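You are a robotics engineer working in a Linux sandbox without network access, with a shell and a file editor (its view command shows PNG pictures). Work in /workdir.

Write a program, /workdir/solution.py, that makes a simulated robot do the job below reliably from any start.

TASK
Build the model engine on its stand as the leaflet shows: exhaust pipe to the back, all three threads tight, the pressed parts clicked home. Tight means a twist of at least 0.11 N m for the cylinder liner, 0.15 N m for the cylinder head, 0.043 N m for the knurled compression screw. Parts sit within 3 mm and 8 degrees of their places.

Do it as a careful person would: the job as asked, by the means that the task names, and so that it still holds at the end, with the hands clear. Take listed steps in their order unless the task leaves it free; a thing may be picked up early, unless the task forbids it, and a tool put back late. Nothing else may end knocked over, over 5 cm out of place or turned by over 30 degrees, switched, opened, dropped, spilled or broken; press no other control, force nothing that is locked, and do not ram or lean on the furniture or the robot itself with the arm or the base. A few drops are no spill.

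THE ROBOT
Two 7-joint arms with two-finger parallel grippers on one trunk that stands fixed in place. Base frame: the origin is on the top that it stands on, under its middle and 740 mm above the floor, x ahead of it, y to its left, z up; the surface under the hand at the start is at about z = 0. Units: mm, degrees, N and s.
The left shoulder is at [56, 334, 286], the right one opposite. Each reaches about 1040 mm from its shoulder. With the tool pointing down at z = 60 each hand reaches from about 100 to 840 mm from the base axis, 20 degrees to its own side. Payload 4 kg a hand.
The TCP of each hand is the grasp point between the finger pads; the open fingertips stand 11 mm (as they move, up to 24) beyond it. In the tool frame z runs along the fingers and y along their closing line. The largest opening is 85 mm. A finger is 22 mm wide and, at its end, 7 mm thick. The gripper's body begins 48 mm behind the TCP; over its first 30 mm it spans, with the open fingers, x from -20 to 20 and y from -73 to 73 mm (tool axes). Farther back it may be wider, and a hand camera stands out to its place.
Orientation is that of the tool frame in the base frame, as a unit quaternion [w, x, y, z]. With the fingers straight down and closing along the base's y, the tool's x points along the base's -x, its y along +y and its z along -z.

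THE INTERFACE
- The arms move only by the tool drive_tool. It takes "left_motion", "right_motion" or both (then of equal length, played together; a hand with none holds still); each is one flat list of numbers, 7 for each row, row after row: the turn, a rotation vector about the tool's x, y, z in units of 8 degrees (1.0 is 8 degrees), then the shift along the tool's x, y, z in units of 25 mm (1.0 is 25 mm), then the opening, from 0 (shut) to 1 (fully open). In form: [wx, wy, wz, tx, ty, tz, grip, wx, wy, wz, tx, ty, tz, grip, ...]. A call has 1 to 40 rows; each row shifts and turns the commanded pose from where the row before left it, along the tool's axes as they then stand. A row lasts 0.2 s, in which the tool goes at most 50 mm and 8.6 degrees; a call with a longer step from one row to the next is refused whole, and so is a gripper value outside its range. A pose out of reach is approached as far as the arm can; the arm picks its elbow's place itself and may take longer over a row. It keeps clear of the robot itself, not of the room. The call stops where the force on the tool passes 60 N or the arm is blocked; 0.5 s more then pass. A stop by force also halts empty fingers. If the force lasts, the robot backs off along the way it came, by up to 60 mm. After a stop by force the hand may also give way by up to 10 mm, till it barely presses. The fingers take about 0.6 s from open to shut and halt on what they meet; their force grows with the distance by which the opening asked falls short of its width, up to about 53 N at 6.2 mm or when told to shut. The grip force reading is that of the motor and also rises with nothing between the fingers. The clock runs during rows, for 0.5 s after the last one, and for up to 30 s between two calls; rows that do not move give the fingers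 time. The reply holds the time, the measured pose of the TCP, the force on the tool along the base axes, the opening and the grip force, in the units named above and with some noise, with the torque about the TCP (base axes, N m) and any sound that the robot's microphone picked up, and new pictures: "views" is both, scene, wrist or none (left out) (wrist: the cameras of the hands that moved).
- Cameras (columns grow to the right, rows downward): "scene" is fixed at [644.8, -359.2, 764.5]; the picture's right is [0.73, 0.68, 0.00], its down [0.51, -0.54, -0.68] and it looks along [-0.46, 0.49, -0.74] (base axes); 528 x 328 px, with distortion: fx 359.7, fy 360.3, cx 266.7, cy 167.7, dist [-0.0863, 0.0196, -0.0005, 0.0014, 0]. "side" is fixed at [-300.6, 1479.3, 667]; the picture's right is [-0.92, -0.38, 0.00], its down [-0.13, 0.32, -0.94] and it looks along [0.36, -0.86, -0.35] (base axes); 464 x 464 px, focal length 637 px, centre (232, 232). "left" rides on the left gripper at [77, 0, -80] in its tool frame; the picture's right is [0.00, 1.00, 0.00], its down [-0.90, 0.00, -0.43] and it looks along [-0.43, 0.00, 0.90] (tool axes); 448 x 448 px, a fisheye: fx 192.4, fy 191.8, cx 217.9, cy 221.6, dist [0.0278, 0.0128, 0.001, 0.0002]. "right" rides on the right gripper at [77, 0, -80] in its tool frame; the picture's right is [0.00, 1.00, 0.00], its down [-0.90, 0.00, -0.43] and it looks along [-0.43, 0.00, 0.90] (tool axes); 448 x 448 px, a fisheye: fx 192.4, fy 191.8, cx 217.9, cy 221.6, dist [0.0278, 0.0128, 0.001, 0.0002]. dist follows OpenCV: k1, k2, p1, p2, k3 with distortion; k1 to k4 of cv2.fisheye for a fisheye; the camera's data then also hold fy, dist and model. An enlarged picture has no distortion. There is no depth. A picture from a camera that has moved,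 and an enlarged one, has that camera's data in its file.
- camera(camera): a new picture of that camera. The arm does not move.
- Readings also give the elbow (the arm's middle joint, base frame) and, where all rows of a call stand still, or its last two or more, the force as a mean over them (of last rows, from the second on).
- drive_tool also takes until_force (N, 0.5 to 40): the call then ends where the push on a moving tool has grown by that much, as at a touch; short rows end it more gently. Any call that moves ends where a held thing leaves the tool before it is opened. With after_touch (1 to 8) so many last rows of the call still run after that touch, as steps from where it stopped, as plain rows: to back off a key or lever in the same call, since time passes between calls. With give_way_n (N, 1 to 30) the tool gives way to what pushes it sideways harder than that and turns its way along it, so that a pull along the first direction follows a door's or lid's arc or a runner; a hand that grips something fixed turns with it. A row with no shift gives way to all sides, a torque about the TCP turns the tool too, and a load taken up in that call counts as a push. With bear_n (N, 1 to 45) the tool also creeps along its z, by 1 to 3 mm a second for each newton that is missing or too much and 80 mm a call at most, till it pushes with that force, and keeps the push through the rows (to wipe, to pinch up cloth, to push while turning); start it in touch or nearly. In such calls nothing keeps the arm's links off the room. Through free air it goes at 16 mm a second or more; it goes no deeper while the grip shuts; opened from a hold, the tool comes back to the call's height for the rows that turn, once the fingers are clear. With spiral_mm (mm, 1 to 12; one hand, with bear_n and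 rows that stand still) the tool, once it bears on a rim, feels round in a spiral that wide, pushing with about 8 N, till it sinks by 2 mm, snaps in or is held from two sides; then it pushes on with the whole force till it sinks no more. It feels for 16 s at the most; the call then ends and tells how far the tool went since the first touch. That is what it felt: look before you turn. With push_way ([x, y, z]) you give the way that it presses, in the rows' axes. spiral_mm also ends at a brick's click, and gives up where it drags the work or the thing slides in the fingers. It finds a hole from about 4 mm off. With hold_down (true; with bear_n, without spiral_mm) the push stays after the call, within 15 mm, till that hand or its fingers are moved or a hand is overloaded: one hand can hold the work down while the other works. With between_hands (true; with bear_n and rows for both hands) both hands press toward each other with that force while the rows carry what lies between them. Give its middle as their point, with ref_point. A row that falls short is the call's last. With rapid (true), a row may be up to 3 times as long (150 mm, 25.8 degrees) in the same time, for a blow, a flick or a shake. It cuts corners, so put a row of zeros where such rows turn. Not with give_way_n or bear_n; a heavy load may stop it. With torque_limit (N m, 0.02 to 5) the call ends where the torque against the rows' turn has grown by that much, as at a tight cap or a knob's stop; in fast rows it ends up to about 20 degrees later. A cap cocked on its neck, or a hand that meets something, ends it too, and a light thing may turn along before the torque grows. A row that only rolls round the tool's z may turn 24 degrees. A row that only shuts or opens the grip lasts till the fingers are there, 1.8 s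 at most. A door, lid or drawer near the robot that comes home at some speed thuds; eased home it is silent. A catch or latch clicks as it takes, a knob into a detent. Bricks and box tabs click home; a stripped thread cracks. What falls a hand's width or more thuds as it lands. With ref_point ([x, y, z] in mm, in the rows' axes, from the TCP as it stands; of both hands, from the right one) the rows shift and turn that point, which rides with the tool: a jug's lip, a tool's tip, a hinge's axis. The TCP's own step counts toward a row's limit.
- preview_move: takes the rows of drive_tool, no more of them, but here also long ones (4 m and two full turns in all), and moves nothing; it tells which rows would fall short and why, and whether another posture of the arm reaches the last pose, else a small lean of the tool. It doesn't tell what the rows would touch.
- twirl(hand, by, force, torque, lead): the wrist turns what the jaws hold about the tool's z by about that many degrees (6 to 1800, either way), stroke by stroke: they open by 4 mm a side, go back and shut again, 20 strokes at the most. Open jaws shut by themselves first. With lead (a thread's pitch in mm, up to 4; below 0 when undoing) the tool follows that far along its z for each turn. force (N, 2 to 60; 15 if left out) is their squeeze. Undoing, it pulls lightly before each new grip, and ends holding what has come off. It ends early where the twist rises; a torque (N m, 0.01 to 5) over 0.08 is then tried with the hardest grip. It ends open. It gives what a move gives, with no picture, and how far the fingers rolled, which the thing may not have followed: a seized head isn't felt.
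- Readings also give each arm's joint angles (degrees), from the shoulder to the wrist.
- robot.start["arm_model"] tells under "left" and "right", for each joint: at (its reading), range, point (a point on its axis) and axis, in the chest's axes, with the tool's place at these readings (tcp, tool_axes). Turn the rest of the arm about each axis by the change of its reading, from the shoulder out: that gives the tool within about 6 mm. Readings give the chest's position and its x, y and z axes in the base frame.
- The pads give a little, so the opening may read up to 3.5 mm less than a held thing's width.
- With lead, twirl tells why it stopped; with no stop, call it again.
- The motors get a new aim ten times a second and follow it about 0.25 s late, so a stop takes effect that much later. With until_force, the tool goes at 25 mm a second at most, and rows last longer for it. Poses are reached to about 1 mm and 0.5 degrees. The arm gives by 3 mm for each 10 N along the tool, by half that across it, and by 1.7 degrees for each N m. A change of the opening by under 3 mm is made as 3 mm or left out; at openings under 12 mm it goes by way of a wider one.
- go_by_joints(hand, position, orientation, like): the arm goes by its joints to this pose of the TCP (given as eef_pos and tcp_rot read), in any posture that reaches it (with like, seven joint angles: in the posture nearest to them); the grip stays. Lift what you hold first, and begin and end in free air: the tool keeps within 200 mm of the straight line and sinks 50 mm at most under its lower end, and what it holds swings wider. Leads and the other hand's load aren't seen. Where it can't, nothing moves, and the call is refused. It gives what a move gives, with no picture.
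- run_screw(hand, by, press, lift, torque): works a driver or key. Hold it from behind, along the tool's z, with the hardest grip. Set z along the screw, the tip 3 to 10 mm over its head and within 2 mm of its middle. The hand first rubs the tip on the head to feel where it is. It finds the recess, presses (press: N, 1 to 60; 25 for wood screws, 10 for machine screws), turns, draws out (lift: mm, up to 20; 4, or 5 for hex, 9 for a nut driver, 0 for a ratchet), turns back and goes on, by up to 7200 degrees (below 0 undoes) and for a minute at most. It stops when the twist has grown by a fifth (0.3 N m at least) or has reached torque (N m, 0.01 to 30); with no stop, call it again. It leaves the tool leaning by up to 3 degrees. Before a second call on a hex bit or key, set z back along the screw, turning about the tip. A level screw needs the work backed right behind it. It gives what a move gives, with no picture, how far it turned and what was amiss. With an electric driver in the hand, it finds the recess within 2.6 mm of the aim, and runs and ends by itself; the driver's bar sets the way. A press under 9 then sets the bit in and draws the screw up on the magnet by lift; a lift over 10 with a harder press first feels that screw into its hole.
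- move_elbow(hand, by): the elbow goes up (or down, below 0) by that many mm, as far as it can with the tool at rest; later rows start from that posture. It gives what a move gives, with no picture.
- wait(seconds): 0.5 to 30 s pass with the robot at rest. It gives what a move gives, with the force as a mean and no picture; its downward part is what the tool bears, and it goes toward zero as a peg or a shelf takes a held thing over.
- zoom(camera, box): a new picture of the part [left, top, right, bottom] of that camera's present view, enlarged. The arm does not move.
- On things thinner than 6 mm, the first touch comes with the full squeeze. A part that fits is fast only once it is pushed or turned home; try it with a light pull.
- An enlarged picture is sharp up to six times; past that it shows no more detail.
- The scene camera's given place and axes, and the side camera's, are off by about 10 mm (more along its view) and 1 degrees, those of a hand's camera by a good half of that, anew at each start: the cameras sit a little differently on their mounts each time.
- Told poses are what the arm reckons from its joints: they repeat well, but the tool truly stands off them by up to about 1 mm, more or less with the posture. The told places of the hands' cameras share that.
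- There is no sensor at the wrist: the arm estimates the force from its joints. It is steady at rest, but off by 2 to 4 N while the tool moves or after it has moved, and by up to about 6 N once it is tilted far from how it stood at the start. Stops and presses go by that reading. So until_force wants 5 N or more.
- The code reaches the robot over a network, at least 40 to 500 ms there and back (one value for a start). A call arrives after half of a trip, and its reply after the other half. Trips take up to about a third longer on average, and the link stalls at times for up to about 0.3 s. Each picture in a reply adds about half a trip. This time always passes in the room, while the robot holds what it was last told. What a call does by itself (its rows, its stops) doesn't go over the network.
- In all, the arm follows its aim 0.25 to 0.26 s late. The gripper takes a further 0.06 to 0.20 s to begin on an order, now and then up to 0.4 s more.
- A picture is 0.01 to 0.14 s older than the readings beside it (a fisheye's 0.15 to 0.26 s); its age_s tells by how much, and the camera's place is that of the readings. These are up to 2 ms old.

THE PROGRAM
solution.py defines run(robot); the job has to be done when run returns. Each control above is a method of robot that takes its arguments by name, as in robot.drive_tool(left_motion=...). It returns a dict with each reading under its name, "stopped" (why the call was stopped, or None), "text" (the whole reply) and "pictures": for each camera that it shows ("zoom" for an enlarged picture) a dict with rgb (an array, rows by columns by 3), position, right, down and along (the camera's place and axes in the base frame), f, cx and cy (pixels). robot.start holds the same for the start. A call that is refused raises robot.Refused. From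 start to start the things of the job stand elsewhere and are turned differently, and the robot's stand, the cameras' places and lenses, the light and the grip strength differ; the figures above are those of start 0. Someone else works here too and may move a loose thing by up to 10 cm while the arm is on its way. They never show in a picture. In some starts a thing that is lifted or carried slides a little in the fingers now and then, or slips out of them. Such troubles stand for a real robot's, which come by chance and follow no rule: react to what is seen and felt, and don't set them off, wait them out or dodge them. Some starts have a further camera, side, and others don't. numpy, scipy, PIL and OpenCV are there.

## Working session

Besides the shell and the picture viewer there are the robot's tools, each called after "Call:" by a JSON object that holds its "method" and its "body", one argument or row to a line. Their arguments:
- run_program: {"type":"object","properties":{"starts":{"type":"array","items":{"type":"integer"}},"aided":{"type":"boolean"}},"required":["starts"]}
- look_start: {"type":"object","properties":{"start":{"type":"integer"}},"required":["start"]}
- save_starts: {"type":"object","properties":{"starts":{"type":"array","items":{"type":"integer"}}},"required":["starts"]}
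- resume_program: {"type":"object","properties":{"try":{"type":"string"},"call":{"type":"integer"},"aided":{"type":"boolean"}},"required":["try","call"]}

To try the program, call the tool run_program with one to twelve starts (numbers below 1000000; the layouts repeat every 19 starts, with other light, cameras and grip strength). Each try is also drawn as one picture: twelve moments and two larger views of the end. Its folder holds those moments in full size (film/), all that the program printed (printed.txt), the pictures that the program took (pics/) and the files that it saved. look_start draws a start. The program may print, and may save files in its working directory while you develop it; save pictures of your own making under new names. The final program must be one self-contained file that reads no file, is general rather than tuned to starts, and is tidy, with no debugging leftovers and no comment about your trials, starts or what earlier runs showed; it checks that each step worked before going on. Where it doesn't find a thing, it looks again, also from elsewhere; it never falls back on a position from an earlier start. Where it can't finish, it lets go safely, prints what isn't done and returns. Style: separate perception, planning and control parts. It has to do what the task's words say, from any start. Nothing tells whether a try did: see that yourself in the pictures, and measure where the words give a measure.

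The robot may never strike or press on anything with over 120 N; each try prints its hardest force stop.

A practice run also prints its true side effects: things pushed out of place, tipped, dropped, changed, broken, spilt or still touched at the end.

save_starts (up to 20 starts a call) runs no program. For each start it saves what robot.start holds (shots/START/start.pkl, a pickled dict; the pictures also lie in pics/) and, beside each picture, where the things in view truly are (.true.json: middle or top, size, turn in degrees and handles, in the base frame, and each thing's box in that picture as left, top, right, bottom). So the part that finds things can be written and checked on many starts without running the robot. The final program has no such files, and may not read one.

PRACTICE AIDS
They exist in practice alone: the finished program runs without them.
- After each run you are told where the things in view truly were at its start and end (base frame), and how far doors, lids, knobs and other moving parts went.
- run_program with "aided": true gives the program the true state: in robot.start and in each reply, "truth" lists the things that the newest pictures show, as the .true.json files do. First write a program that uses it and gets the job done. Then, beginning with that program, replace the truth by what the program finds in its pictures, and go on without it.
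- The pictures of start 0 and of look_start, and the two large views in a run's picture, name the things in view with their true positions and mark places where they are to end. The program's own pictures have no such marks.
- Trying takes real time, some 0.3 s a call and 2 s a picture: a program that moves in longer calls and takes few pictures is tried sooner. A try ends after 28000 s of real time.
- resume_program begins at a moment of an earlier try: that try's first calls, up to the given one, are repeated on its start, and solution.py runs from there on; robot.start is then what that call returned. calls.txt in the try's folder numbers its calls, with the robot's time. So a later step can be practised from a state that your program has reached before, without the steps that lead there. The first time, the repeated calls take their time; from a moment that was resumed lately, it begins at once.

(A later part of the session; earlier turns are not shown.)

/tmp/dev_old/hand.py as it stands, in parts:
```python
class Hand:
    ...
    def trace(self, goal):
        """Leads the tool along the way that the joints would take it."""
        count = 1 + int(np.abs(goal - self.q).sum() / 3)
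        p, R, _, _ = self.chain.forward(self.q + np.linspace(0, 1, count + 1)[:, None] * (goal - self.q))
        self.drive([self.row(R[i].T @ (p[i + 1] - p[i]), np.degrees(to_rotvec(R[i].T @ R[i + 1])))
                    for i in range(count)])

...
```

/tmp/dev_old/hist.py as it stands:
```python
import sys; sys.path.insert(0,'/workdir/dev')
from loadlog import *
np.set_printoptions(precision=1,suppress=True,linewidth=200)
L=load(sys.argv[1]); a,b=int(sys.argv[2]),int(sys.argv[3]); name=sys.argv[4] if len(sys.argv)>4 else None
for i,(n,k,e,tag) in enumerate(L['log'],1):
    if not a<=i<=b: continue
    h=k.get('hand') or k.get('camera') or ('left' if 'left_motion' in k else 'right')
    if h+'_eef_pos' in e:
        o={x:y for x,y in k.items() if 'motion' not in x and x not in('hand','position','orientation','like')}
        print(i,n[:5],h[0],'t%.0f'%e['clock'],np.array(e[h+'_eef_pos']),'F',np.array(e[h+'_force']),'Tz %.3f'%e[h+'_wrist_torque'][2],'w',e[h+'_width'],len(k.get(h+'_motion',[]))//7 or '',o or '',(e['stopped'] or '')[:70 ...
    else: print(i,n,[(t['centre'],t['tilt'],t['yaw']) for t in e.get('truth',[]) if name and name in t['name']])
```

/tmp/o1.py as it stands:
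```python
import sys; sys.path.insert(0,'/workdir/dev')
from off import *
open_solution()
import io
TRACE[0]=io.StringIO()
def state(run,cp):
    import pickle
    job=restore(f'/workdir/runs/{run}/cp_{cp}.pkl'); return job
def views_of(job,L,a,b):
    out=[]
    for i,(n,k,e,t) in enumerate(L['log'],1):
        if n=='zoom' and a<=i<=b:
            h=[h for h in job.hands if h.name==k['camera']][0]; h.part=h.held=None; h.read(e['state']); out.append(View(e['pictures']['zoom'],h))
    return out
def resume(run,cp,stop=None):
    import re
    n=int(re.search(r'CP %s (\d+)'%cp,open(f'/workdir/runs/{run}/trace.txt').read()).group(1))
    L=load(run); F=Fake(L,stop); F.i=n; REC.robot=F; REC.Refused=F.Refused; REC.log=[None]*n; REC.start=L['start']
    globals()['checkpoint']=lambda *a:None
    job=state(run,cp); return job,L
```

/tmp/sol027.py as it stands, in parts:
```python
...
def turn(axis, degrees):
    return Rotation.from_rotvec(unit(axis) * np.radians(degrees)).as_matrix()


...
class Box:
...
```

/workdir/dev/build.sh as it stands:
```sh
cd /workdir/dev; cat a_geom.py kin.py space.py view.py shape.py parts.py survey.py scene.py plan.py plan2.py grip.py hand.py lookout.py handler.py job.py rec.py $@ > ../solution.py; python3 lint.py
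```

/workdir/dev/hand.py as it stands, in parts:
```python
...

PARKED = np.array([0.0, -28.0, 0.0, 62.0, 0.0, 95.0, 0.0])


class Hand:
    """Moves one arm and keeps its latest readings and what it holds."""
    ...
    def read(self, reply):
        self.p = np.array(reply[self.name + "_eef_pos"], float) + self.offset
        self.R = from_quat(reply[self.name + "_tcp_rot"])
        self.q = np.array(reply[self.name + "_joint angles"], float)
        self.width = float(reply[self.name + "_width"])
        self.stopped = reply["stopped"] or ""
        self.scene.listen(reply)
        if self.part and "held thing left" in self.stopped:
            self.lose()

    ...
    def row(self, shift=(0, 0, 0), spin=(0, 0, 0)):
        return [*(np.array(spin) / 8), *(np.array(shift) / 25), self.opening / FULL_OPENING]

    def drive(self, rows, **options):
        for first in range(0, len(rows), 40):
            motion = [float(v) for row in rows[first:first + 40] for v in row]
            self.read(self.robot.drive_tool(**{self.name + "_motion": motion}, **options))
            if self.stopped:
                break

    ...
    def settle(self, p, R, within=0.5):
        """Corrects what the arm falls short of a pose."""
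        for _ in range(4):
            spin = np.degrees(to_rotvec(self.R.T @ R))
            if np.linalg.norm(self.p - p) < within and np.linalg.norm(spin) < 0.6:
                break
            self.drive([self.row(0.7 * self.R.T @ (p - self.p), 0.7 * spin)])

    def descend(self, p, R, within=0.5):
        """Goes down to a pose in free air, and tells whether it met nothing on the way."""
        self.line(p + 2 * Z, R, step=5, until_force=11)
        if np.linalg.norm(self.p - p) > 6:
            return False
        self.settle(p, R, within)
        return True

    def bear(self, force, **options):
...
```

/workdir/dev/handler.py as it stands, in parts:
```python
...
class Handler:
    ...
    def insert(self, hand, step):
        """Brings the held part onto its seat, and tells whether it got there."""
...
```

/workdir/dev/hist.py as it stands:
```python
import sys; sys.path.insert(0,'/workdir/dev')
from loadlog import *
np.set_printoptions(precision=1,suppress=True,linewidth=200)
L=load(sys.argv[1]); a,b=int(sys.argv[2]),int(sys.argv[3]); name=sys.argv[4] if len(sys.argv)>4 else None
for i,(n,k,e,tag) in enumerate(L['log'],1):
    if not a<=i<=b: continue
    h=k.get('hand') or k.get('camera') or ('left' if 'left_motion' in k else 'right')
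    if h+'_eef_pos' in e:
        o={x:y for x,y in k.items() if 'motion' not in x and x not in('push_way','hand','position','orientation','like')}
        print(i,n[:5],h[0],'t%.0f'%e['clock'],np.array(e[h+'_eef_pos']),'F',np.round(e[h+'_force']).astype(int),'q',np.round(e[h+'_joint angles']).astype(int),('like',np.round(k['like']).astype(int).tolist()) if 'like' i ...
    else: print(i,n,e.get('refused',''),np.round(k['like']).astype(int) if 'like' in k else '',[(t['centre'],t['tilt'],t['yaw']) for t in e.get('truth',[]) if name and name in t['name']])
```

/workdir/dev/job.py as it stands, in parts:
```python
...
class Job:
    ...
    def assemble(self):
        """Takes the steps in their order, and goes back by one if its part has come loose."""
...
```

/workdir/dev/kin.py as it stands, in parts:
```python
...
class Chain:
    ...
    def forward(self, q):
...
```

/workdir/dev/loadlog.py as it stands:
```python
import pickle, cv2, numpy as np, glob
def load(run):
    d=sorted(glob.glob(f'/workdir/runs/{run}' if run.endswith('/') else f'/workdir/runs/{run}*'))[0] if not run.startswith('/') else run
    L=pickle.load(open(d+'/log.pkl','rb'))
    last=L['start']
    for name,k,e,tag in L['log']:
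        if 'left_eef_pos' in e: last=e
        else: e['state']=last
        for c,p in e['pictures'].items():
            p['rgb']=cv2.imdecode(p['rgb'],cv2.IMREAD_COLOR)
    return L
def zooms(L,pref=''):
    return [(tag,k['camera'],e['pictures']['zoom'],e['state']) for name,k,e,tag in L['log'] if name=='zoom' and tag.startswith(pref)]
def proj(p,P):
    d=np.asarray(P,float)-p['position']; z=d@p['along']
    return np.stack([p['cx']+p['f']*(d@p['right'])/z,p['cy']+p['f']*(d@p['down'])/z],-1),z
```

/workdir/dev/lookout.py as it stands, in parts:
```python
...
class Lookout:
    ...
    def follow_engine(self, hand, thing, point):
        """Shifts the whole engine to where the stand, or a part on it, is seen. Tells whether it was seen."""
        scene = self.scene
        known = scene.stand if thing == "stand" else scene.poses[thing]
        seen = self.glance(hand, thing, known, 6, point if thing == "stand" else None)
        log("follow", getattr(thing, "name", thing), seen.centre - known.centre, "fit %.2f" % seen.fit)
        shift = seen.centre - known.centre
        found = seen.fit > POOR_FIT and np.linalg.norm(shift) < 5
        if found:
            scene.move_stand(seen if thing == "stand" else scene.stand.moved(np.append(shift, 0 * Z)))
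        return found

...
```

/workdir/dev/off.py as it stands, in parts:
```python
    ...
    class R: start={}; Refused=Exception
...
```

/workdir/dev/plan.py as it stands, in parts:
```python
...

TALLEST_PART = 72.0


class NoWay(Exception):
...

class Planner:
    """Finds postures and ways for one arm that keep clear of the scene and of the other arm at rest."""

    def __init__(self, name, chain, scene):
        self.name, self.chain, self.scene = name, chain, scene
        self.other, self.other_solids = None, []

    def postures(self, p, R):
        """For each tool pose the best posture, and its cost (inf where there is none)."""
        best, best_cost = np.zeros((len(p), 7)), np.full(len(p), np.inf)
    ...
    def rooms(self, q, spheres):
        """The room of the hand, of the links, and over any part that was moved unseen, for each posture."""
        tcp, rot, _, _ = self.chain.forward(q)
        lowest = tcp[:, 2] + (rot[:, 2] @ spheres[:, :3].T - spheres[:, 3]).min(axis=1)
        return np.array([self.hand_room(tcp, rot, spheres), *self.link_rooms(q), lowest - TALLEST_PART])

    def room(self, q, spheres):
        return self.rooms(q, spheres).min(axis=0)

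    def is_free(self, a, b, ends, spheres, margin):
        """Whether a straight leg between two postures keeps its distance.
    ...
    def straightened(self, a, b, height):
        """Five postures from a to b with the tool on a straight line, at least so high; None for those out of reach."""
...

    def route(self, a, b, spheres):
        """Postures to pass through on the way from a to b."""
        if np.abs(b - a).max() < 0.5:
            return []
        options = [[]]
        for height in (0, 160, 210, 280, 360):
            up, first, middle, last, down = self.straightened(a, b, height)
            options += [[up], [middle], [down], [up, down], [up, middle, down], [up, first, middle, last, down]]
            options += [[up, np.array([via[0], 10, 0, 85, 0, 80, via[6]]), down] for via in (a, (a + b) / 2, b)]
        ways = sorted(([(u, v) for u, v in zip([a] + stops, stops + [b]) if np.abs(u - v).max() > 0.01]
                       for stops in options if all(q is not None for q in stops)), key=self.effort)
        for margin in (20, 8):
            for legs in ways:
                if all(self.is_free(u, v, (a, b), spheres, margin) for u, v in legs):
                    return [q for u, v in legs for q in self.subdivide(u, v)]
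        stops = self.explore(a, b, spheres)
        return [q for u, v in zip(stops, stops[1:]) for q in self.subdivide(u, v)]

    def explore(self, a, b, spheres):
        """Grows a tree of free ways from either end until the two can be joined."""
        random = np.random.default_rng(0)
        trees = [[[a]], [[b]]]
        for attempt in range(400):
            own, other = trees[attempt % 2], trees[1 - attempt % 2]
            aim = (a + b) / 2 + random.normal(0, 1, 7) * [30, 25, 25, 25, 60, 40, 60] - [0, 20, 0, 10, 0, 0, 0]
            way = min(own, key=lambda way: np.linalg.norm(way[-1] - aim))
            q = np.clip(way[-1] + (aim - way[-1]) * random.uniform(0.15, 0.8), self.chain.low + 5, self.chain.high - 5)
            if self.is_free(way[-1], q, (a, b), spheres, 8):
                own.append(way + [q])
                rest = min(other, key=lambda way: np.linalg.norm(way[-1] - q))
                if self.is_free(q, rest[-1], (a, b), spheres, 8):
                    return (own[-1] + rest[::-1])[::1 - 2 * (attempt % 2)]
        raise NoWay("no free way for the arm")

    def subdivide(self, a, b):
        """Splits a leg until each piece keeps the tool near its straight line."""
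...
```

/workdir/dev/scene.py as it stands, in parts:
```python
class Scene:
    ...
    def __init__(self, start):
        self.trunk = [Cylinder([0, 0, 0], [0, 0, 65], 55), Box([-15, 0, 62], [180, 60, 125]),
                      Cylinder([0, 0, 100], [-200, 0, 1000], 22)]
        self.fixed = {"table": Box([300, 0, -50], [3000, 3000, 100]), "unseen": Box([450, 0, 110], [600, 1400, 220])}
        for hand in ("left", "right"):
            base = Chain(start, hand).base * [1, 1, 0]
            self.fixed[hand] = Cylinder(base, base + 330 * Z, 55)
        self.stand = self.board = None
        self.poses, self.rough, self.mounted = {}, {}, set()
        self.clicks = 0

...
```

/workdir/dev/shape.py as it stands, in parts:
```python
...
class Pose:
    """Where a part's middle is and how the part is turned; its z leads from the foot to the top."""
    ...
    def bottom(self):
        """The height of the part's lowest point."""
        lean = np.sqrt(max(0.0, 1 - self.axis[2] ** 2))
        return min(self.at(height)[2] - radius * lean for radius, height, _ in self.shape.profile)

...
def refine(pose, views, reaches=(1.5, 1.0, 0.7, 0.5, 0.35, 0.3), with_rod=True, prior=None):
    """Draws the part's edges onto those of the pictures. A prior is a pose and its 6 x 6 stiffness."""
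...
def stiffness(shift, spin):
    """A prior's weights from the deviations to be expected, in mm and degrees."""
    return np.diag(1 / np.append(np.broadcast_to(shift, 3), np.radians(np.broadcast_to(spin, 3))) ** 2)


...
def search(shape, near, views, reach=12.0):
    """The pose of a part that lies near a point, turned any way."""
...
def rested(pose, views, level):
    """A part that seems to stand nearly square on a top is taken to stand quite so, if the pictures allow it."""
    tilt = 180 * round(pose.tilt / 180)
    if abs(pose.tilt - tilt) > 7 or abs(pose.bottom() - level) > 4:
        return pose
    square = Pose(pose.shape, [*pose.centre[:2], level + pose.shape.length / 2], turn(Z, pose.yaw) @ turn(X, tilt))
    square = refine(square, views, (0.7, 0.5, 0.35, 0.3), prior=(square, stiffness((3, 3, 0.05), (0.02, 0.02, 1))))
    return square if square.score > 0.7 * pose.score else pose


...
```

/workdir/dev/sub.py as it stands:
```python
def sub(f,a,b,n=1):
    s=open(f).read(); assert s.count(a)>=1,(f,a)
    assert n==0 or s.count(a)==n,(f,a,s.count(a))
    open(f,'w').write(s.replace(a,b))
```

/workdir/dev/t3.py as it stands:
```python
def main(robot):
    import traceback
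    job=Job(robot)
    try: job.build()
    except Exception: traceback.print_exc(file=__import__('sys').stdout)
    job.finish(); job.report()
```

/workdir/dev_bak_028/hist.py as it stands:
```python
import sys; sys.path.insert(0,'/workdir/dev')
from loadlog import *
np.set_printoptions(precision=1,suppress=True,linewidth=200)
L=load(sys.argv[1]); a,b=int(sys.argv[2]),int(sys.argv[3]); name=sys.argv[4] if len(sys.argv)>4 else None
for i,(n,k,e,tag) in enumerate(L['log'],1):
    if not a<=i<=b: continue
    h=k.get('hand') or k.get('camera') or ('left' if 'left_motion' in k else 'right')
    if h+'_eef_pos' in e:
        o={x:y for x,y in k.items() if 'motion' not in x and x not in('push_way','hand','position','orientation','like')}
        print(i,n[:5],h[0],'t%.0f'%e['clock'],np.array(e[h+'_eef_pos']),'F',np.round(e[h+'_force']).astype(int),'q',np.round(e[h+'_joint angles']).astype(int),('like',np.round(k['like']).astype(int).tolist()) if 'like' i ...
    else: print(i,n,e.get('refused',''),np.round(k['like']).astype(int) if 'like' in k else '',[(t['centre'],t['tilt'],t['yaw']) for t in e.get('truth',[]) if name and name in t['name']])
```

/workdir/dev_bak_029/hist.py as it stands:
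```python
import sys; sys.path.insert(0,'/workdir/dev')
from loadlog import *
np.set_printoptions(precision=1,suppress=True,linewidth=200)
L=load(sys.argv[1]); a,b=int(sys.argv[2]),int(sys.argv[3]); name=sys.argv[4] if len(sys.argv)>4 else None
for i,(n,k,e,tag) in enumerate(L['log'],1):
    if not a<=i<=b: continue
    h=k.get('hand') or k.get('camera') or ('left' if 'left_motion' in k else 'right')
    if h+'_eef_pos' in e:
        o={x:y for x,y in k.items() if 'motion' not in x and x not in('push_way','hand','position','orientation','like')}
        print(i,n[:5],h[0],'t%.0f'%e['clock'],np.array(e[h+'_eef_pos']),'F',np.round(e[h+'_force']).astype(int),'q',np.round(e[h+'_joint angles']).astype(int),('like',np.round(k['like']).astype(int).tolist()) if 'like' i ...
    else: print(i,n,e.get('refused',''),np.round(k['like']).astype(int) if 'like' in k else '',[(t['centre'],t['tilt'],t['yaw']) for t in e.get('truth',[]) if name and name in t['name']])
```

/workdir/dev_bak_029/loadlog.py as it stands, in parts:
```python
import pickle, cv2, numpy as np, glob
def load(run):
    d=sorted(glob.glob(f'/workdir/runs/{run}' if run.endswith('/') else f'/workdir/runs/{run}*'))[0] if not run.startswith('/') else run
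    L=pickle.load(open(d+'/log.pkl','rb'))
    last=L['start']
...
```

```bash
cd /workdir/runs; sed -n '/^CP jacket/,/^CP piston/p' 030_start129/trace.txt | cut -c1-210; echo; sed -n '/^CP screw/,/^CP venturi/p' 030_start141/trace.txt | cut -c1-210; grep -n thud 030_*/trace.txt | cut -c1-200
```

```text
CP jacket 211
[217] measured finned jacket left 3 [370.63 130.29  25.13] tilt 1.3 fit 0.52 true [371.0, 129.0, 26.0] t0 y-53.0
[220] hover left lean 0.0 [ 0.08 -0.69  0.16] fit 0.80
[227] gripped [-2.15  0.38 -0.22] [-0.06 -0.69 -0.  ] [368.73 129.34  25.46] true [370.0, 129.0, 26.0] t0 y-53.0
[230] in hand [ 0.4   0.01 -0.25] [ 0.14 -0.09  0.  ] fit 0.75 [276.41  66.34 210.29] true [278.0, 66.0, 211.0] t2 y-83.0
[231] follow cylinder liner [-0.79 -0.62 -0.01] fit 0.68
[236] touch [ 0.64 -0.48 28.29]
[237] bear [ 1.34 -0.48 26.99] rest 0.0
   > 238 drive_tool the left tool went since the first touch: [-0.3, 0.3, -2.9] | stopped in row 4 (left hand): it sank and bears again, or is held from two sides; the commanded pose is now the measured one
[238] spiral [ 1.04 -0.28 23.99] stopped in row 4 (left hand): it sank and bears again, or is held from two sides; the commanded pose is now the measured one
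[242] in hand [ 1.07 -0.14 -1.86] [  0.07 -15.7   -0.02] fit 0.72 [276.85  65.8  211.88] true [277.0, 65.0, 212.0] t16 y-88.0
[244] in hand [ 0.32  0.07 -0.55] [ 0.33 -0.16  0.1 ] fit 0.82 [275.48  65.74 209.88] true [275.0, 66.0, 209.0] t1 y-57.0
[245] follow cylinder liner [4.95 0.42 0.  ] fit 0.48
[250] touch [ 0.4   0.16 29.9 ]
[251] bear [ 0.6  -0.24 29.4 ] rest 0.0
   > 252 drive_tool the left tool went since the first touch: [-1.9, -0.7, -8.3] | stopped in row 4 (left hand): it sank and bears again, or is held from two sides; the commanded pose is now the measured one
[252] spiral [-1.3  -1.04 21.3 ] stopped in row 4 (left hand): it sank and bears again, or is held from two sides; the commanded pose is now the measured one
[256] in hand [ 1.81 -0.12 -5.27] [ -0.21 -17.73  -0.23] fit 0.87 [280.52  67.14 215.19] true [280.0, 67.0, 213.0] t19 y-63.0
[258] in hand [-0.01 -0.02  0.11] [-0.17 -0.22 -0.12] fit 0.76 [279.96  65.94 209.37] true [280.0, 67.0, 208.0] t1 y-47.0
[259] follow cylinder liner [ 1.35  3.49 -0.  ] fit 0.07
[266] review left 3 [276.7   55.56  15.  ] 0.85 0.38
[266] set down at [390.6  105.65  37.  ] 90.0
[268] in hand [-0.22  0.06 -0.08] [ 0.02 -0.14  0.01] fit 0.81 [390.03 105.94 117.51] true [390.0, 104.0, 117.0] t91 y-30.0
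[271] set down [ 0.24  0.19 -0.5 ]
[280] measured finned jacket left 3 [390.7  104.3   35.15] tilt 89.5 fit 0.58 true [391.0, 104.0, 36.0] t90 y-29.0
[284] hover left lean 55 [ 2.09 -0.11  0.1 ] fit 0.77
[288] gripped [-7.41  0.81  5.07] [-0.71  0.73 -1.01] [396.64 112.07  35.54] true [392.0, 103.0, 36.0] t90 y-29.0
[289] set down at [390.6  105.65  26.37] 1.23
[294] in hand [ 7.41 -0.43 -7.18] [ 0.01 -1.04  0.05] fit 0.77 [391.93 106.8  115.87] true [393.0, 106.0, 116.0] t179 y-30.0
[294] set down at [389.95 180.65  26.35] 1.18
[296] in hand [ 0.1  -0.21 -0.32] [0.24 0.09 0.34] fit 0.86 [390.55 181.12 106.39] true [392.0, 180.0, 106.0] t180 y-30.0
[299] set down [-0.15  0.51  0.13]
[308] measured finned jacket left 3 [391.28 180.03  25.91] tilt 0.0 fit 0.65 true [391.0, 180.0, 26.0] t180 y-30.0
[311] hover left lean 0.0 [-0.56  0.36  0.14] fit 0.86
[318] gripped [-0.96  0.31 -0.19] [-0.02 -0.45 -0.  ] [391.4  179.25  26.19] true [391.0, 180.0, 26.0] t180 y-30.0
[321] in hand [ 0.53 -0.01 -0.47] [0.01 0.1  0.  ] fit 0.82 [276.87  66.34 210.73] true [277.0, 66.0, 210.0] t180 y-119.0
[322] follow cylinder liner [-0.77  0.11 -0.01] fit 0.71
[328] touch [ 0.1  -0.44  0.13]
[329] bear [ 0.2  -0.44  0.13] rest 0.0
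[337] review left 3 [275.92  56.34  15.  ] 0.43 0.45
[337] inspect finned jacket [ 0.09  0.   -0.44] tilt 1.1 yaw 90.3 fit 0.49 true [275.0, 65.0, 110.0] t180 y-118.0
CP piston 337

CP screw 353
[359] measured compression screw right 3 [ 375.46 -269.93   30.71] tilt 1.6 fit 0.58 true [375.0, -270.0, 29.0] t0 y-90.0
[362] hover right lean 0.0 [-0.22 -0.29  0.  ] fit 0.51
[369] gripped [ 0.15 -0.65  0.02] [-0.04  0.03  0.  ] [ 375.97 -270.6    30.88] true [376.0, -271.0, 29.0] t1 y-90.0
[372] in hand [ 0.1  -0.04  0.14] [-0.1 -0.1  0. ] fit 0.49 [274.62  15.69 231.86] true [273.0, 15.0, 228.0] t0 y1.0
[373] follow cylinder head [0.45 0.13 0.07] fit 0.63
[379] touch [1.68 0.16 7.46]
[380] bear [1.78 0.36 7.36] rest 3.0
[381] spiral [1.48 1.06 6.26] 
[385] in hand [ 1.91  0.02 -0.6 ] [-0.17 10.17 -0.02] fit 0.62 [276.84  15.95 232.41] true [275.0, 15.0, 229.0] t10 y14.0
[387] in hand [-0.05  0.09  0.03] [-0.04  0.1   0.01] fit 0.52 [275.14  16.   231.74] true [273.0, 14.0, 229.0] t0 y15.0
[388] follow cylinder head [-0.44  0.05  0.04] fit 0.59
[394] touch [ 0.29 -0.26 12.95]
[395] bear [ 0.59  0.14 12.85] rest 3.0
   > 396 drive_tool the right tool went since the first touch: [2.7, 1.3, -5.3] | stopped in row 4 (right hand): it sank and bears again, or is held from two sides; the commanded pose is now the measured one
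[396] spiral [3.59 1.64 7.55] stopped in row 4 (right hand): it sank and bears again, or is held from two sides; the commanded pose is now the measured one
[400] in hand [-0.3  -0.08 -0.15] [-0.2   0.24  0.04] fit 0.45 [274.57  16.   232.13] true [271.0, 14.0, 228.0] t1 y15.0
[401] follow cylinder head [-0.15 -0.06  0.05] fit 0.58
[407] touch [-0.06 -0.03 12.54]
[408] bear [ 0.24  0.07 12.04] rest 3.0
   > 409 drive_tool the right tool went since the first touch: [3.8, 1.1, -5.3] | stopped in row 4 (right hand): it sank and bears again, or is held from two sides; the commanded pose is now the measured one
[409] spiral [4.14 1.17 6.94] stopped in row 4 (right hand): it sank and bears again, or is held from two sides; the commanded pose is now the measured one
   > 411 drive_tool stopped in row 4 (right hand): the held thing left the tool; the commanded pose is now the measured one
[411] LOST Lost('the compression screw slipped out of the fingers') 
[417] measured compression screw right 3 [271.9   18.26 154.15] tilt 0.3 fit 0.55 true [272.0, 18.0, 153.0] t0 y15.0
[420] hover right lean 0.0 [-0.47 -0.63  0.  ] fit 0.51
[426] gripped [-0.22 -0.99 -0.  ] [-0.05  0.02 -0.  ] [271.8   17.13 154.46] true [272.0, 18.0, 153.0] t0 y15.0
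   > 427 drive_tool stopped in row 5 (right hand): the held thing left the tool; the commanded pose is now the measured one
[427] LOST Lost('the compression screw slipped out of the fingers') 
[433] measured compression screw right 3 [269.16  20.02 154.82] tilt 1.3 fit 0.56 true [269.0, 21.0, 153.0] t0 y15.0
[436] hover right lean 0.0 [-0.48 -0.39  0.  ] fit 0.52
[443] gripped [ 0.32 -0.97  0.01] [-0.07  0.02 -0.  ] [268.55  19.64 154.59] true [269.0, 21.0, 153.0] t0 y15.0
[446] in hand [-0.08  0.03 -0.07] [ 0.01 -0.01  0.  ] fit 0.54 [274.37  15.29 231.48] true [276.0, 14.0, 229.0] t1 y-59.0
[447] follow cylinder head [-6.22  5.77  0.06] fit 0.70
[453] review right 3 [268.26  10.84  15.  ] 0.4 0.57
[455] in hand [ 0.    0.12 -0.04] [ 0.14 -0.06  0.  ] fit 0.53 [267.53  21.31 232.  ] true [269.0, 21.0, 230.0] t1 y-59.0
[456] follow cylinder head [ 0.29 -0.49  0.05] fit 0.71
[461] touch [-0.93  0.43  5.7 ]
[462] bear [-1.03  0.53  5.6 ] rest 3.0
[468] follow cylinder head [ 0.04 -0.15  0.03] fit 0.75
[472] bar 2.02 [269.2   20.65 152.87] 0.5 true [269.0, 21.0, 153.0] t0 y-179.0
[477] bar 0.22 [269.12  21.49 154.21] 0.6 true [269.0, 21.0, 152.0] t0 y3.0
[477] stroke 180.34 False [-0.21 -1.37  1.35] right 35.9
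[486] bar -0.4 [268.56  21.59 151.89] 0.69 true [269.0, 21.0, 152.0] t0 y-51.0
[486] stroke 53.7 False [-0.47  0.46 -0.61] right 81.7
[495] bar 1.43 [268.32  21.26 152.06] 0.53 true [269.0, 20.0, 152.0] t0 y146.0
[495] stroke 163.94 False [-0.53 -0.66 -0.08] right 68.7
[504] bar -1.3 [268.02  21.46 150.93] 0.52 true [269.0, 20.0, 151.0] t0 y-34.0
[504] stroke 180.33 False [ 0.06  0.47 -1.07] right 67.1
[511] bar 0.02 [269.29  20.76 152.09] 0.55 true [269.0, 20.0, 151.0] t0 y147.0
[511] stroke 178.91 False [0.26 0.07 0.56] right 67.2
[517] bar 0.56 [268.63  21.1  150.53] 0.55 true [269.0, 20.0, 150.0] t0 y-33.0
[517] stroke 180.22 False [-0.55  0.88  0.04] right 67.3
   > 524 drive_tool stopped in row 10 (right hand): the torque grew by the amount asked; the commanded pose is now the measured one
[526] bar 31.08 [267.88  20.74 150.79] 0.61 true [269.0, 20.0, 150.0] t0 y-58.0
[526] stroke 54.38 True [ 0.32 -0.68  0.26] right -42.4
[534] bar 22.06 [268.02  20.15 150.61] 0.69 true [269.0, 20.0, 150.0] t0 y-58.0
[534] stroke 21.9 False [ 0.11 -0.11  0.51] right -50.0
[541] review right 3 [268.55  10.49  15.  ] 0.38 0.61
[541] inspect compression screw [ 0.02 -0.28  1.11] tilt 0.4 yaw 121.9 fit 0.60 true [269.0, 20.0, 150.0] t0 y-58.0
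CP venturi 541
030_start135/trace.txt:182:   > 722 go_by_joints heard: thud | stopped (right hand): the held thing left the tool; the commanded pose is now the measured one
030_start153/trace.txt:52:   > 243 go_by_joints heard: thud | stopped (left hand): the held thing left the tool; the commanded pose is now the measured one
030_start158/trace.txt:57:   > 254 go_by_joints heard: thud | stopped (left hand): the held thing left the tool; the commanded pose is now the measured one
```

```bash
cd /workdir/dev; python3 hist.py 030_start155 214 222 jacket | cut -c1-220; python3 hist.py 030_start153 555 570 venturi | cut -c1-220;  python3 hist.py 030_start135 80 100 liner | cut -c1-220
```

```text
214 zoom   [([337.0, 206.0, 26.0], 0, -77.0)]
215 drive l t650 [363.9 238.1 142.8] F [ 2  0 -3] q [ 17  19  -1 119   2  47  11]  w 58.3 1  
216 go_by l t658 [336.6 205.8 122.5] F [ 1 -2 -1] q [ 23  17  -2 128   1  35 148]  w 58.3   
217 zoom   [([337.0, 206.0, 26.0], 0, -77.0)]
218 drive l t663 [335.9 205.7  50. ] F [0 0 0] q [ 23  28  -1 133   0  19 150]  w 58.3 16 {'until_force': 11} stopped in row 16 (left hand): the force on the tool changed by as muc
219 drive l t665 [336.9 205.2 130. ] F [ 3  0 -1] q [ 22  16  -2 127   1  37 149]  w 58.3 7  
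220 go_by l t666 [320.3 196.  142.7] F [ 1  0 -2] q [ 27  11  -3 132   6  34 145]  w 58.3   
221 zoom   [([352.0, 146.0, 26.0], 0, -91.0)]
222 go_by l t670 [426.6 176.7 123.6] F [ 2  0 -2] q [ 16  28   2 110 -15  47 116]  w 58.3   
555 zoom   [([460.0, 192.0, 8.0], 90, -3.0)]
556 drive l t1449 [483.7 180.6 130.2] F [-2 -3  0] q [ 17  33   0  97  -5  54 -44]  w 30.0 1  
557 go_by l t1451 [472.3 195.4 119.5] F [-2 -2  1] q [  1  38   0  96 -27  62 -41]  w 30.0   
558 go_by l t1453 [460.2 209.9 107.8] F [-1  0  1] q [-15  42  -1 111 -53  59 -31]  w 30.0   
559 zoom   [([460.0, 192.0, 8.0], 90, -3.0)]
560 drive l t1457 [460.7 211.2  32.2] F [-3  1 11] q [-16  52  -2 110 -58  53 -22]  w 30.0 16 {'until_force': 11} 
561 drive l t1458 [460.7 211.1  32.2] F [-2  1 18] q [-16  52  -2 110 -57  53 -22]  w 30.0 1  
562 drive l t1459 [460.8 211.2  32.1] F [-2  2 24] q [-16  52  -2 110 -57  53 -22]  w 30.0 1  
563 drive l t1459 [460.9 211.2  32.1] F [-2  4 33] q [-16  52  -2 110 -57  53 -22]  w 30.4 1  
564 drive l t1460 [461.  211.   32.1] F [-3  4 40] q [-16  52  -2 110 -57  53 -22]  w 30.4 1  
565 drive l t1461 [452.7 212.1  32.1] F [-16  10  44] q [-16  52  -2 111 -57  53 -22]  w 10.4 1  
566 drive l t1463 [453.4 211.6  32.1] F [2 0 4] q [-16  52  -2 111 -57  53 -22]  w 30.0 1  
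567 drive l t1465 [456.9 208.3  95.8] F [-1  0  1] q [-15  42  -1 112 -55  56 -28]  w 30.0 7  
568 go_by l t1468 [459.3 208.3 110.5] F [-2  0  1] q [ -1  36  -1 104 -28  55 -67]  w 30.0   
569 go_by l t1470 [461.8 209.9 125.3] F [ 0 -2  0] q [ 14  27   1 108  -8  43 -97]  w 30.0   
570 zoom   [([474.0, 162.0, 8.0], 90, 142.0)]
80 drive l t252 [ 71.9 177.8  32.3] F [ 0 -1  1] q [ 153   61   26  126    5   49 -154]  w 38.9 16 {'until_force': 11} 
81 drive l t253 [ 72.8 178.6  31.6] F [ 1 -1  1] q [ 153   61   26  126    5   48 -154]  w 38.9 1  
82 drive l t254 [ 72.4 178.5  30.4] F [ 0 -2  1] q [ 153   61   26  126    5   48 -154]  w 38.9 1  
83 drive l t256 [ 72.4 178.6  30.4] F [-1 -2  1] q [ 153   61   26  127    5   48 -154]  w 25.5 1  
84 zoom   [([88.0, 184.0, 16.0], 98, -147.0)]
85 drive l t259 [ 72.1 178.6 110.7] F [ 1 -1 -2] q [ 156   47   30  129   10   58 -152]  w 25.5 7  
86 drive l t269 [ 72.1 178.7 189.4] F [ 0 -1 -2] q [ 159   34   34  128   14   72 -152]  w 25.5 7  
87 go_by l t280 [  0.4 107.5 194.4] F [ 1  0 -1] q [ 160   40   32  111   14   81 -150]  w 25.5   
88 go_by l t282 [-86.3 189.8 230.1] F [ 1 -2 -2] q [ 146   31   11  104   -1   96 -128]  w 25.5   
89 go_by l t284 [-207.2  297.4  190. ] F [ 0 -1  1] q [ 140   26    7  120  -36   74 -110]  w 25.5   
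90 go_by l t287 [-128.4  215.2  185. ] F [ 0 -1  0] q [133  21   6 118 -16  73 -85]  w 25.5   
91 go_by l t288 [-90.2 176.1 165.1] F [ 0 -1  1] q [134  27   5 113  -4  75 -79]  w 25.5   
92 go_by l t290 [-93.1 184.2 203.7] F [-1 -1 -1] q [136  14   0 117   0  73 -71]  w 25.5   
93 go_by l t293 [-250.7  302.3  334.3] F [ 3 -4 -1] q [160  15   9  93 -23  97 -34]  w 25.5   
94 go_by l t295 [-245.1  244.4  314.1] F [0 0 2] q [150  19  13  94 -26  97 -30]  w 25.5   
95 go_by l t298 [-200.8  166.1  410.2] F [ 0  1 -1] q [123   0 -10  89 -14  93   4]  w 25.5   
96 go_by l t300 [-134.8  173.5  491.1] F [-1 -1 -2] q [113  -7 -11  80 -13 108  27]  w 25.5   
97 go_by l t302 [ 63.9 123.1 446.6] F [-1 -2  0] q [ 97  -7  11  88  -2 109  22]  w 25.2   
98 go_by l t304 [110.7  22.9 418.5] F [-1  1 -1] q [ 73   4  32  97 -39 101  12]  w 25.2   
99 go_by l t307 [ 78.1 -35.6 271. ] F [0 0 2] q [ 71  26  10  92 -30  91 -23]  w 25.2   
100 go_by l t309 [135.8 -88.5 227.5] F [0 0 1] q [ 64  37  -1  79 -20  90 -24]  w 25.2   
```

```bash
cat > /tmp/d.py <<'E'
exec(open('/tmp/o1.py').read())
import traceback,time
job,L=resume('030_start135','liner',85)
calls=[]
orig=Planner.route
def route(self,a,b,sp):
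    calls.append((self,a.copy(),b.copy(),sp)); return orig(self,a,b,sp)
Planner.route=route
try: job.assemble()
except End: pass
pl,a,b,sp=calls[-1]
print(pl.name,a,b); print('rooms a,b',pl.rooms(np.array([a,b]),sp).T)
import pickle
def prof(u,v):
    q=u+np.linspace(0,1,9)[:,None]*(v-u); print(pl.rooms(q,sp).round(0)); print(pl.chain.forward(q)[0].round(0).T)
prof(a,b)
for h in (160,280,360):
    S=pl.straightened(a,b,h); print(h,[None if s is None else s.round(0) for s in S])
    if S[0] is not None: prof(a,S[0])
print(pl.chain.low,pl.chain.high)
E
cd /workdir/dev; python3 /tmp/d.py 2>&1 | cut -c1-260
```

```text
Looking again: no free way for the arm.
left [ 155.8   47.4   30.4  128.9    9.5   58.5 -152.3] [56.88 52.53  0.   74.27 16.13 95.4  18.39]
rooms a,b [[ 53.    48.   105.71   8.76]
 [ 53.    48.   370.84  23.02]]
[[ 53.  20. -27. -31.  -8.  10.  -4.  13.  53.]
 [ 48.   9. -48. -72.  -4.  41.  48.  48.  48.]
 [106. 142. 178. 214. 248. 282. 313. 343. 371.]
 [  9.   3.  -4.  -9. -11.  -8.  -3.   7.  23.]]
[[ 72.  74.  85. 106. 136. 177. 226. 281. 341.]
 [179. 151. 122.  93.  67.  48.  37.  38.  53.]
 [111. 104.  99.  97.  98. 102. 109. 120. 134.]]
160 [array([ 156.,   38.,   30.,  128.,   14.,   67., -154.]), array([ 126.,   37.,   23.,  123.,   20.,   69., -110.]), array([ 98.,  39.,  15., 111.,  22.,  76., -64.]), array([ 75.,  43.,   8.,  94.,  20.,  86., -20.]), array([57., 50.,  0., 73., 16., 98., 
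[[ 53.  53.  53.  53.  53.  53.  53.  53.  53.]
 [ 48.  48.  48.  48.  48.  48.  48.  48.  48.]
 [106. 106. 106. 106. 106. 106. 106. 106. 106.]
 [  9.  15.  21.  27.  33.  39.  46.  52.  58.]]
[[ 72.  72.  71.  71.  71.  71.  71.  72.  72.]
 [179. 179. 179. 179. 179. 179. 179. 179. 179.]
 [111. 117. 123. 129. 135. 141. 148. 154. 160.]]
280 [array([ 158.,   19.,   30.,  122.,   20.,   91., -153.]), array([ 127.,   21.,   23.,  117.,   24.,   91., -105.]), array([ 99.,  25.,  15., 104.,  24.,  94., -57.]), array([ 75.,  33.,   8.,  87.,  22., 102., -14.]), array([ 57.,  43.,   0.,  65.,  18., 
[[ 53.  53.  53.  53.  53.  53.  53.  53.  53.]
 [ 48.  48.  48.  48.  48.  48.  48.  47.  45.]
 [106. 109. 112. 114. 115. 114. 113. 110. 108.]
 [  9.  28.  49.  70.  91. 112. 134. 156. 178.]]
[[ 72.  68.  64.  62.  62.  62.  64.  68.  72.]
 [179. 177. 176. 175. 174. 174. 175. 177. 179.]
 [111. 130. 151. 172. 193. 214. 236. 258. 280.]]
360 [array([ 160.,   10.,   30.,  114.,   23.,  107., -151.]), array([ 128.,   13.,   23.,  109.,   27.,  106., -100.]), array([ 99.,  19.,  15.,  97.,  27., 107., -52.]), array([ 75.,  29.,   8.,  79.,  24., 114.,  -8.]), None]
[[ 53.  53.  53.  53.  53.  53.  53.  53.  53.]
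 [ 48.  48.  48.  48.  48.  45.  43.  41.  38.]
 [106. 114. 121. 125. 127. 126. 125. 129. 135.]
 [  9.  36.  65.  95. 127. 159. 192. 225. 258.]]
[[ 72.  63.  57.  53.  51.  52.  56.  63.  72.]
 [179. 174. 170. 167. 166. 166. 168. 172. 179.]
 [111. 138. 167. 197. 229. 261. 294. 327. 360.]]
[-175. -126. -175.    2. -175. -117. -175.] [175. 126. 175. 145. 175. 117. 175.]
```

View /workdir/runs/030_start135/film.png

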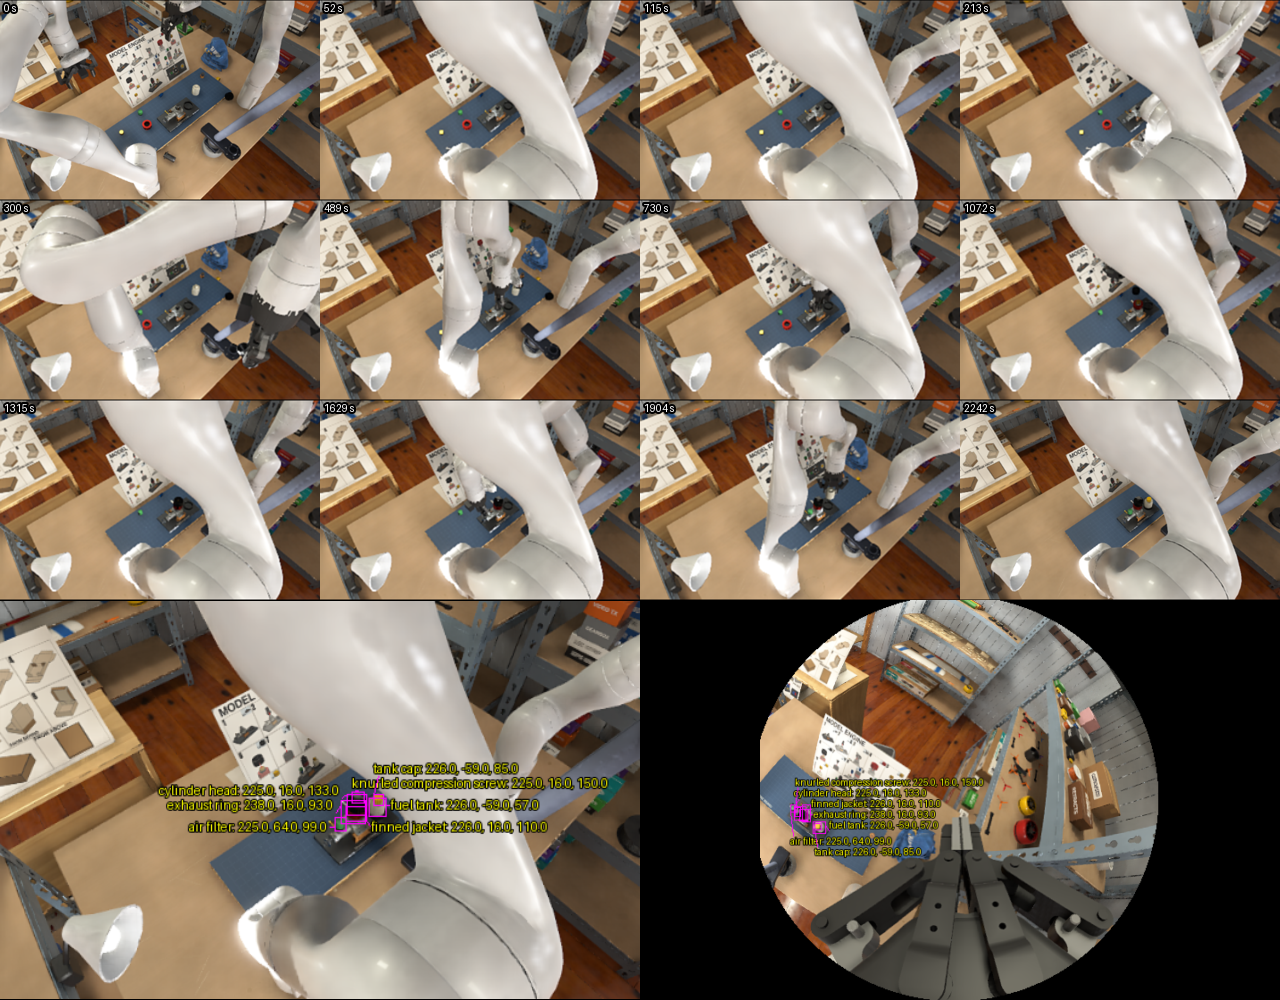

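```bash
cd /workdir/dev; cat > /tmp/e3.py <<'E'
import sys; sys.path.insert(0,'/workdir/dev')
from sub import sub
s=open('plan.py').read()
a=s.index('    def route('); b=s.index('    def explore(')
s=s[:a]+'''    def route(self, a, b, spheres):
        """Postures to pass through on the way from a to b."""
        if np.abs(b - a).max() < 0.5:
            return []
        legs = self.plain_way(a, b, spheres) or self.detour(a, b, spheres) or self.explore(a, b, spheres)
        return [q for u, v in legs for q in self.subdivide(u, v)]

    def plain_way(self, a, b, spheres):
        """The legs of a straight way, or of one that goes up and over; None if none of these is free."""
        options = [[]]
        for height in (0, 160, 210, 280, 360):
            up, first, middle, last, down = self.straightened(a, b, height)
            options += [[up], [middle], [down], [up, down], [up, middle, down], [up, first, middle, last, down]]
            options += [[up, np.array([via[0], 10, 0, 85, 0, 80, via[6]]), down] for via in (a, (a + b) / 2, b)]
        ways = sorted((legs_of([a, *stops, b]) for stops in options if all(q is not None for q in stops)), key=self.effort)
        return next((legs for margin in (20, 8) for legs in ways
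                     if all(self.is_free(u, v, (a, b), spheres, margin) for u, v in legs)), None)

    def detour(self, a, b, spheres):
        """The legs of a way on which the arm folds up as if to park, or None."""
        for swing in (0.0, a[0] / 2, b[0] / 2):
            folded = np.array([swing, *PARKED[1:6], (a[6] + b[6]) / 2])
            if self.room(folded[None], spheres)[0] > 20 and min(np.abs(folded - end).max() for end in (a, b)) > 1:
                there, back = self.plain_way(a, folded, spheres), self.plain_way(folded, b, spheres)
                if there and back:
                    return there + back
        return None

'''+s[b:]
s=s.replace('''                    return (own[-1] + rest[::-1])[::1 - 2 * (attempt % 2)]''','''                    return legs_of((own[-1] + rest[::-1])[::1 - 2 * (attempt % 2)])''')
s=s.replace('''class Planner:
''','''def legs_of(stops):
    return [(u, v) for u, v in zip(stops, stops[1:]) if np.abs(u - v).max() > 0.01]


class Planner:
''')
s=s.replace('TALLEST_PART = 72.0\n','TALLEST_PART = 72.0\nPARKED = np.array([0.0, -28.0, 0.0, 62.0, 0.0, 95.0, 0.0])\n')
open('plan.py','w').write(s)
sub('hand.py','''PARKED = np.array([0.0, -28.0, 0.0, 62.0, 0.0, 95.0, 0.0])


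''','')
sub('scene.py','''        self.fixed = {"table": Box([300, 0, -50], [3000, 3000, 100]), "unseen": Box([450, 0, 110], [600, 1400, 220])}
''','''        self.fixed = {"table": Box([300, 0, -50], [3000, 3000, 100]), "behind": Box([-450, 0, 500], [200, 3000, 1000]),
                      "unseen": Box([450, 0, 110], [600, 1400, 220])}
''')
sub('hand.py','''        self.stopped = reply["stopped"] or ""
''','''        self.force = np.array(reply[self.name + "_force"], float)
        self.stopped = reply["stopped"] or ""
''')
sub('hand.py','''        """Corrects what the arm falls short of a pose."""
        for _ in range(4):
''','''        """Corrects what the arm falls short of a pose, and tells whether nothing stood against it."""
        before = self.force
        for _ in range(4):
''')
sub('hand.py','''            self.drive([self.row(0.7 * self.R.T @ (p - self.p), 0.7 * spin)])
''','''            self.drive([self.row(0.7 * self.R.T @ (p - self.p), 0.7 * spin)])
            if self.force[2] - before[2] > 12:
                return False
        return True
''')
sub('hand.py','''        if np.linalg.norm(self.p - p) > 6:
            return False
        self.settle(p, R, within)
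        return True
''','''        return np.linalg.norm(self.p - p) < 6 and self.settle(p, R, within)
''')
sub('lookout.py','np.linalg.norm(shift) < 5','np.linalg.norm(shift) < 4.2')
sub('shape.py','''    square = Pose(pose.shape, [*pose.centre[:2], level + pose.shape.length / 2], turn(Z, pose.yaw) @ turn(X, tilt))
    square = refine(square, views, (0.7, 0.5, 0.35, 0.3), prior=(square, stiffness((3, 3, 0.05), (0.02, 0.02, 1))))
    return square if square.score > 0.7 * pose.score else pose
''','''    square = Pose(pose.shape, pose.centre, turn(Z, pose.yaw) @ turn(X, tilt))
    square = refine(square, views, (0.7, 0.5, 0.35, 0.3), prior=(square, stiffness(3, (0.02, 0.02, 1))))
    square.centre[2] = level + pose.shape.length / 2
    return square if square.score > 0.75 * pose.score else pose
''')
E
python3 /tmp/e3.py; sh build.sh t3.py
cat > /tmp/d.py <<'E'
exec(open('/tmp/o1.py').read())
import time
job,L=resume('030_start135','liner',85)
job.scene.fixed['behind']=Box([-450, 0, 500], [200, 3000, 1000])
orig=Planner.route
def route(self,a,b,sp):
    t=time.time(); r=orig(self,a,b,sp); print('route %.1fs'%(time.time()-t),len(r)); 
    if len(r)>3: print(np.array(r).round(0), self.chain.forward(np.array(r))[0].round(0))
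    return r
Planner.route=route
try: job.assemble()
except End: pass
E
python3 /tmp/d.py | tail -30
cat > /tmp/f.py <<'E'
exec(open('/tmp/o1.py').read())
import re,glob,os
new=rested
def both(pose,views,level):
    r=new(pose,views,level)
    tilt=180*round(pose.tilt/180)
    if abs(pose.tilt-tilt)<7 and abs(pose.bottom()-level)<4: print('   free',pose.centre,'tilt %.1f'%pose.tilt,'fit %.2f'%pose.fit,'->',r.centre,'tilt %.1f fit %.2f ratio %.2f'%(r.tilt,r.fit,r.score/pose.score))
    return r
rested=both
for run,cp in (('030_start141','screw'),('030_start129','jacket'),('030_start129','tank'),('030_start150','tank'),('030_start147','filter'),('030_start155','tank')):
    tr=open(f'/workdir/runs/{run}/trace.txt').read().split('CP '+cp)[1]; m=re.search(r'\[(\d+)\] measured.*',tr); print(run,m[0])
    job,L=resume(run,cp,int(m[1]))
    try: job.assemble()
    except End: pass
E
python3 /tmp/f.py
```

```text
unknown attrs ['Pickler', 'Unpickler', '__module__', 'drive_tool', 'format_exc', 'go_by_joints', 'print_exc', 'stdout']
unused ['restore', 'run', 'time'] ['persistent_id', 'persistent_load']
route 0.0s 3
route 0.0s 2
route 0.0s 1
route 0.2s 3
route 0.1s 2
route 12.0s 9
[[  33.  -22.   15.   90.   -3.  112. -170.]
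 [  47.  -38.   -2.   86.    3.   66. -170.]
 [  76.  -37.   -3.  101.   -2.   64. -161.]
 [  91.  -21.  -12.  113.   -1.   74. -166.]
 [ 107.   -5.  -20.  125.    1.   84. -170.]
 [ 114.   13.  -12.  127.   34.   84. -162.]
 [ 119.   25.   -6.  132.   43.   63. -170.]
 [ 149.   42.   17.  127.   12.   65. -149.]
 [ 155.   47.   30.  129.   10.   59. -153.]] [[189. 285. 484.]
 [234. 135. 697.]
 [ 95.  57. 567.]
 [ -1. 101. 363.]
 [ -1. 245. 264.]
 [129. 137. 259.]
 [114.  88. 162.]
 [ 46. 189. 121.]
 [ 72. 178. 110.]]
Looking again: no free way for the arm.
030_start141 [359] measured compression screw right 3 [ 375.46 -269.93   30.71] tilt 1.6 fit 0.58 true [375.0, -270.0, 29.0] t0 y-90.0
   free [ 375.46 -269.93   30.71] tilt 1.6 fit 0.58 -> [ 375.2  -270.12   28.9 ] tilt 0.0 fit 0.61 ratio 1.09
030_start129 [217] measured finned jacket left 3 [370.63 130.29  25.13] tilt 1.3 fit 0.52 true [371.0, 129.0, 26.0] t0 y-53.0
   free [370.63 130.29  25.13] tilt 1.3 fit 0.52 -> [370.66 130.27  25.9 ] tilt 0.0 fit 0.51 ratio 0.98
030_start129 [689] measured fuel tank right 3 [395.87 -75.71  45.39] tilt 0.3 fit 0.39 true [396.0, -75.0, 45.0] t0 y159.0
   free [395.87 -75.71  45.39] tilt 0.3 fit 0.39 -> [395.81 -75.72  44.45] tilt 0.0 fit 0.39 ratio 1.03
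030_start150 [576] measured fuel tank right 3 [ 338.86 -313.67   45.45] tilt 0.3 fit 0.40 true [339.0, -313.0, 45.0] t0 y-35.0
   free [ 338.86 -313.67   45.45] tilt 0.3 fit 0.40 -> [ 338.79 -313.66   44.45] tilt 0.0 fit 0.40 ratio 0.92
030_start147 [555] measured air filter left 3 [481.06  18.87  13.4 ] tilt 176.1 fit 0.79 true [479.0, 20.0, 12.0] t176 y137.0
   free [481.06  18.87  13.4 ] tilt 176.1 fit 0.79 -> [480.56  18.84  12.  ] tilt 180.0 fit 0.71 ratio 0.83
030_start155 [586] measured fuel tank right 3 [383.36 -63.43  45.19] tilt 0.5 fit 0.43 true [383.0, -63.0, 45.0] t0 y1.0
   free [383.36 -63.43  45.19] tilt 0.5 fit 0.43 -> [383.4  -63.51  44.45] tilt 0.0 fit 0.43 ratio 0.93
```

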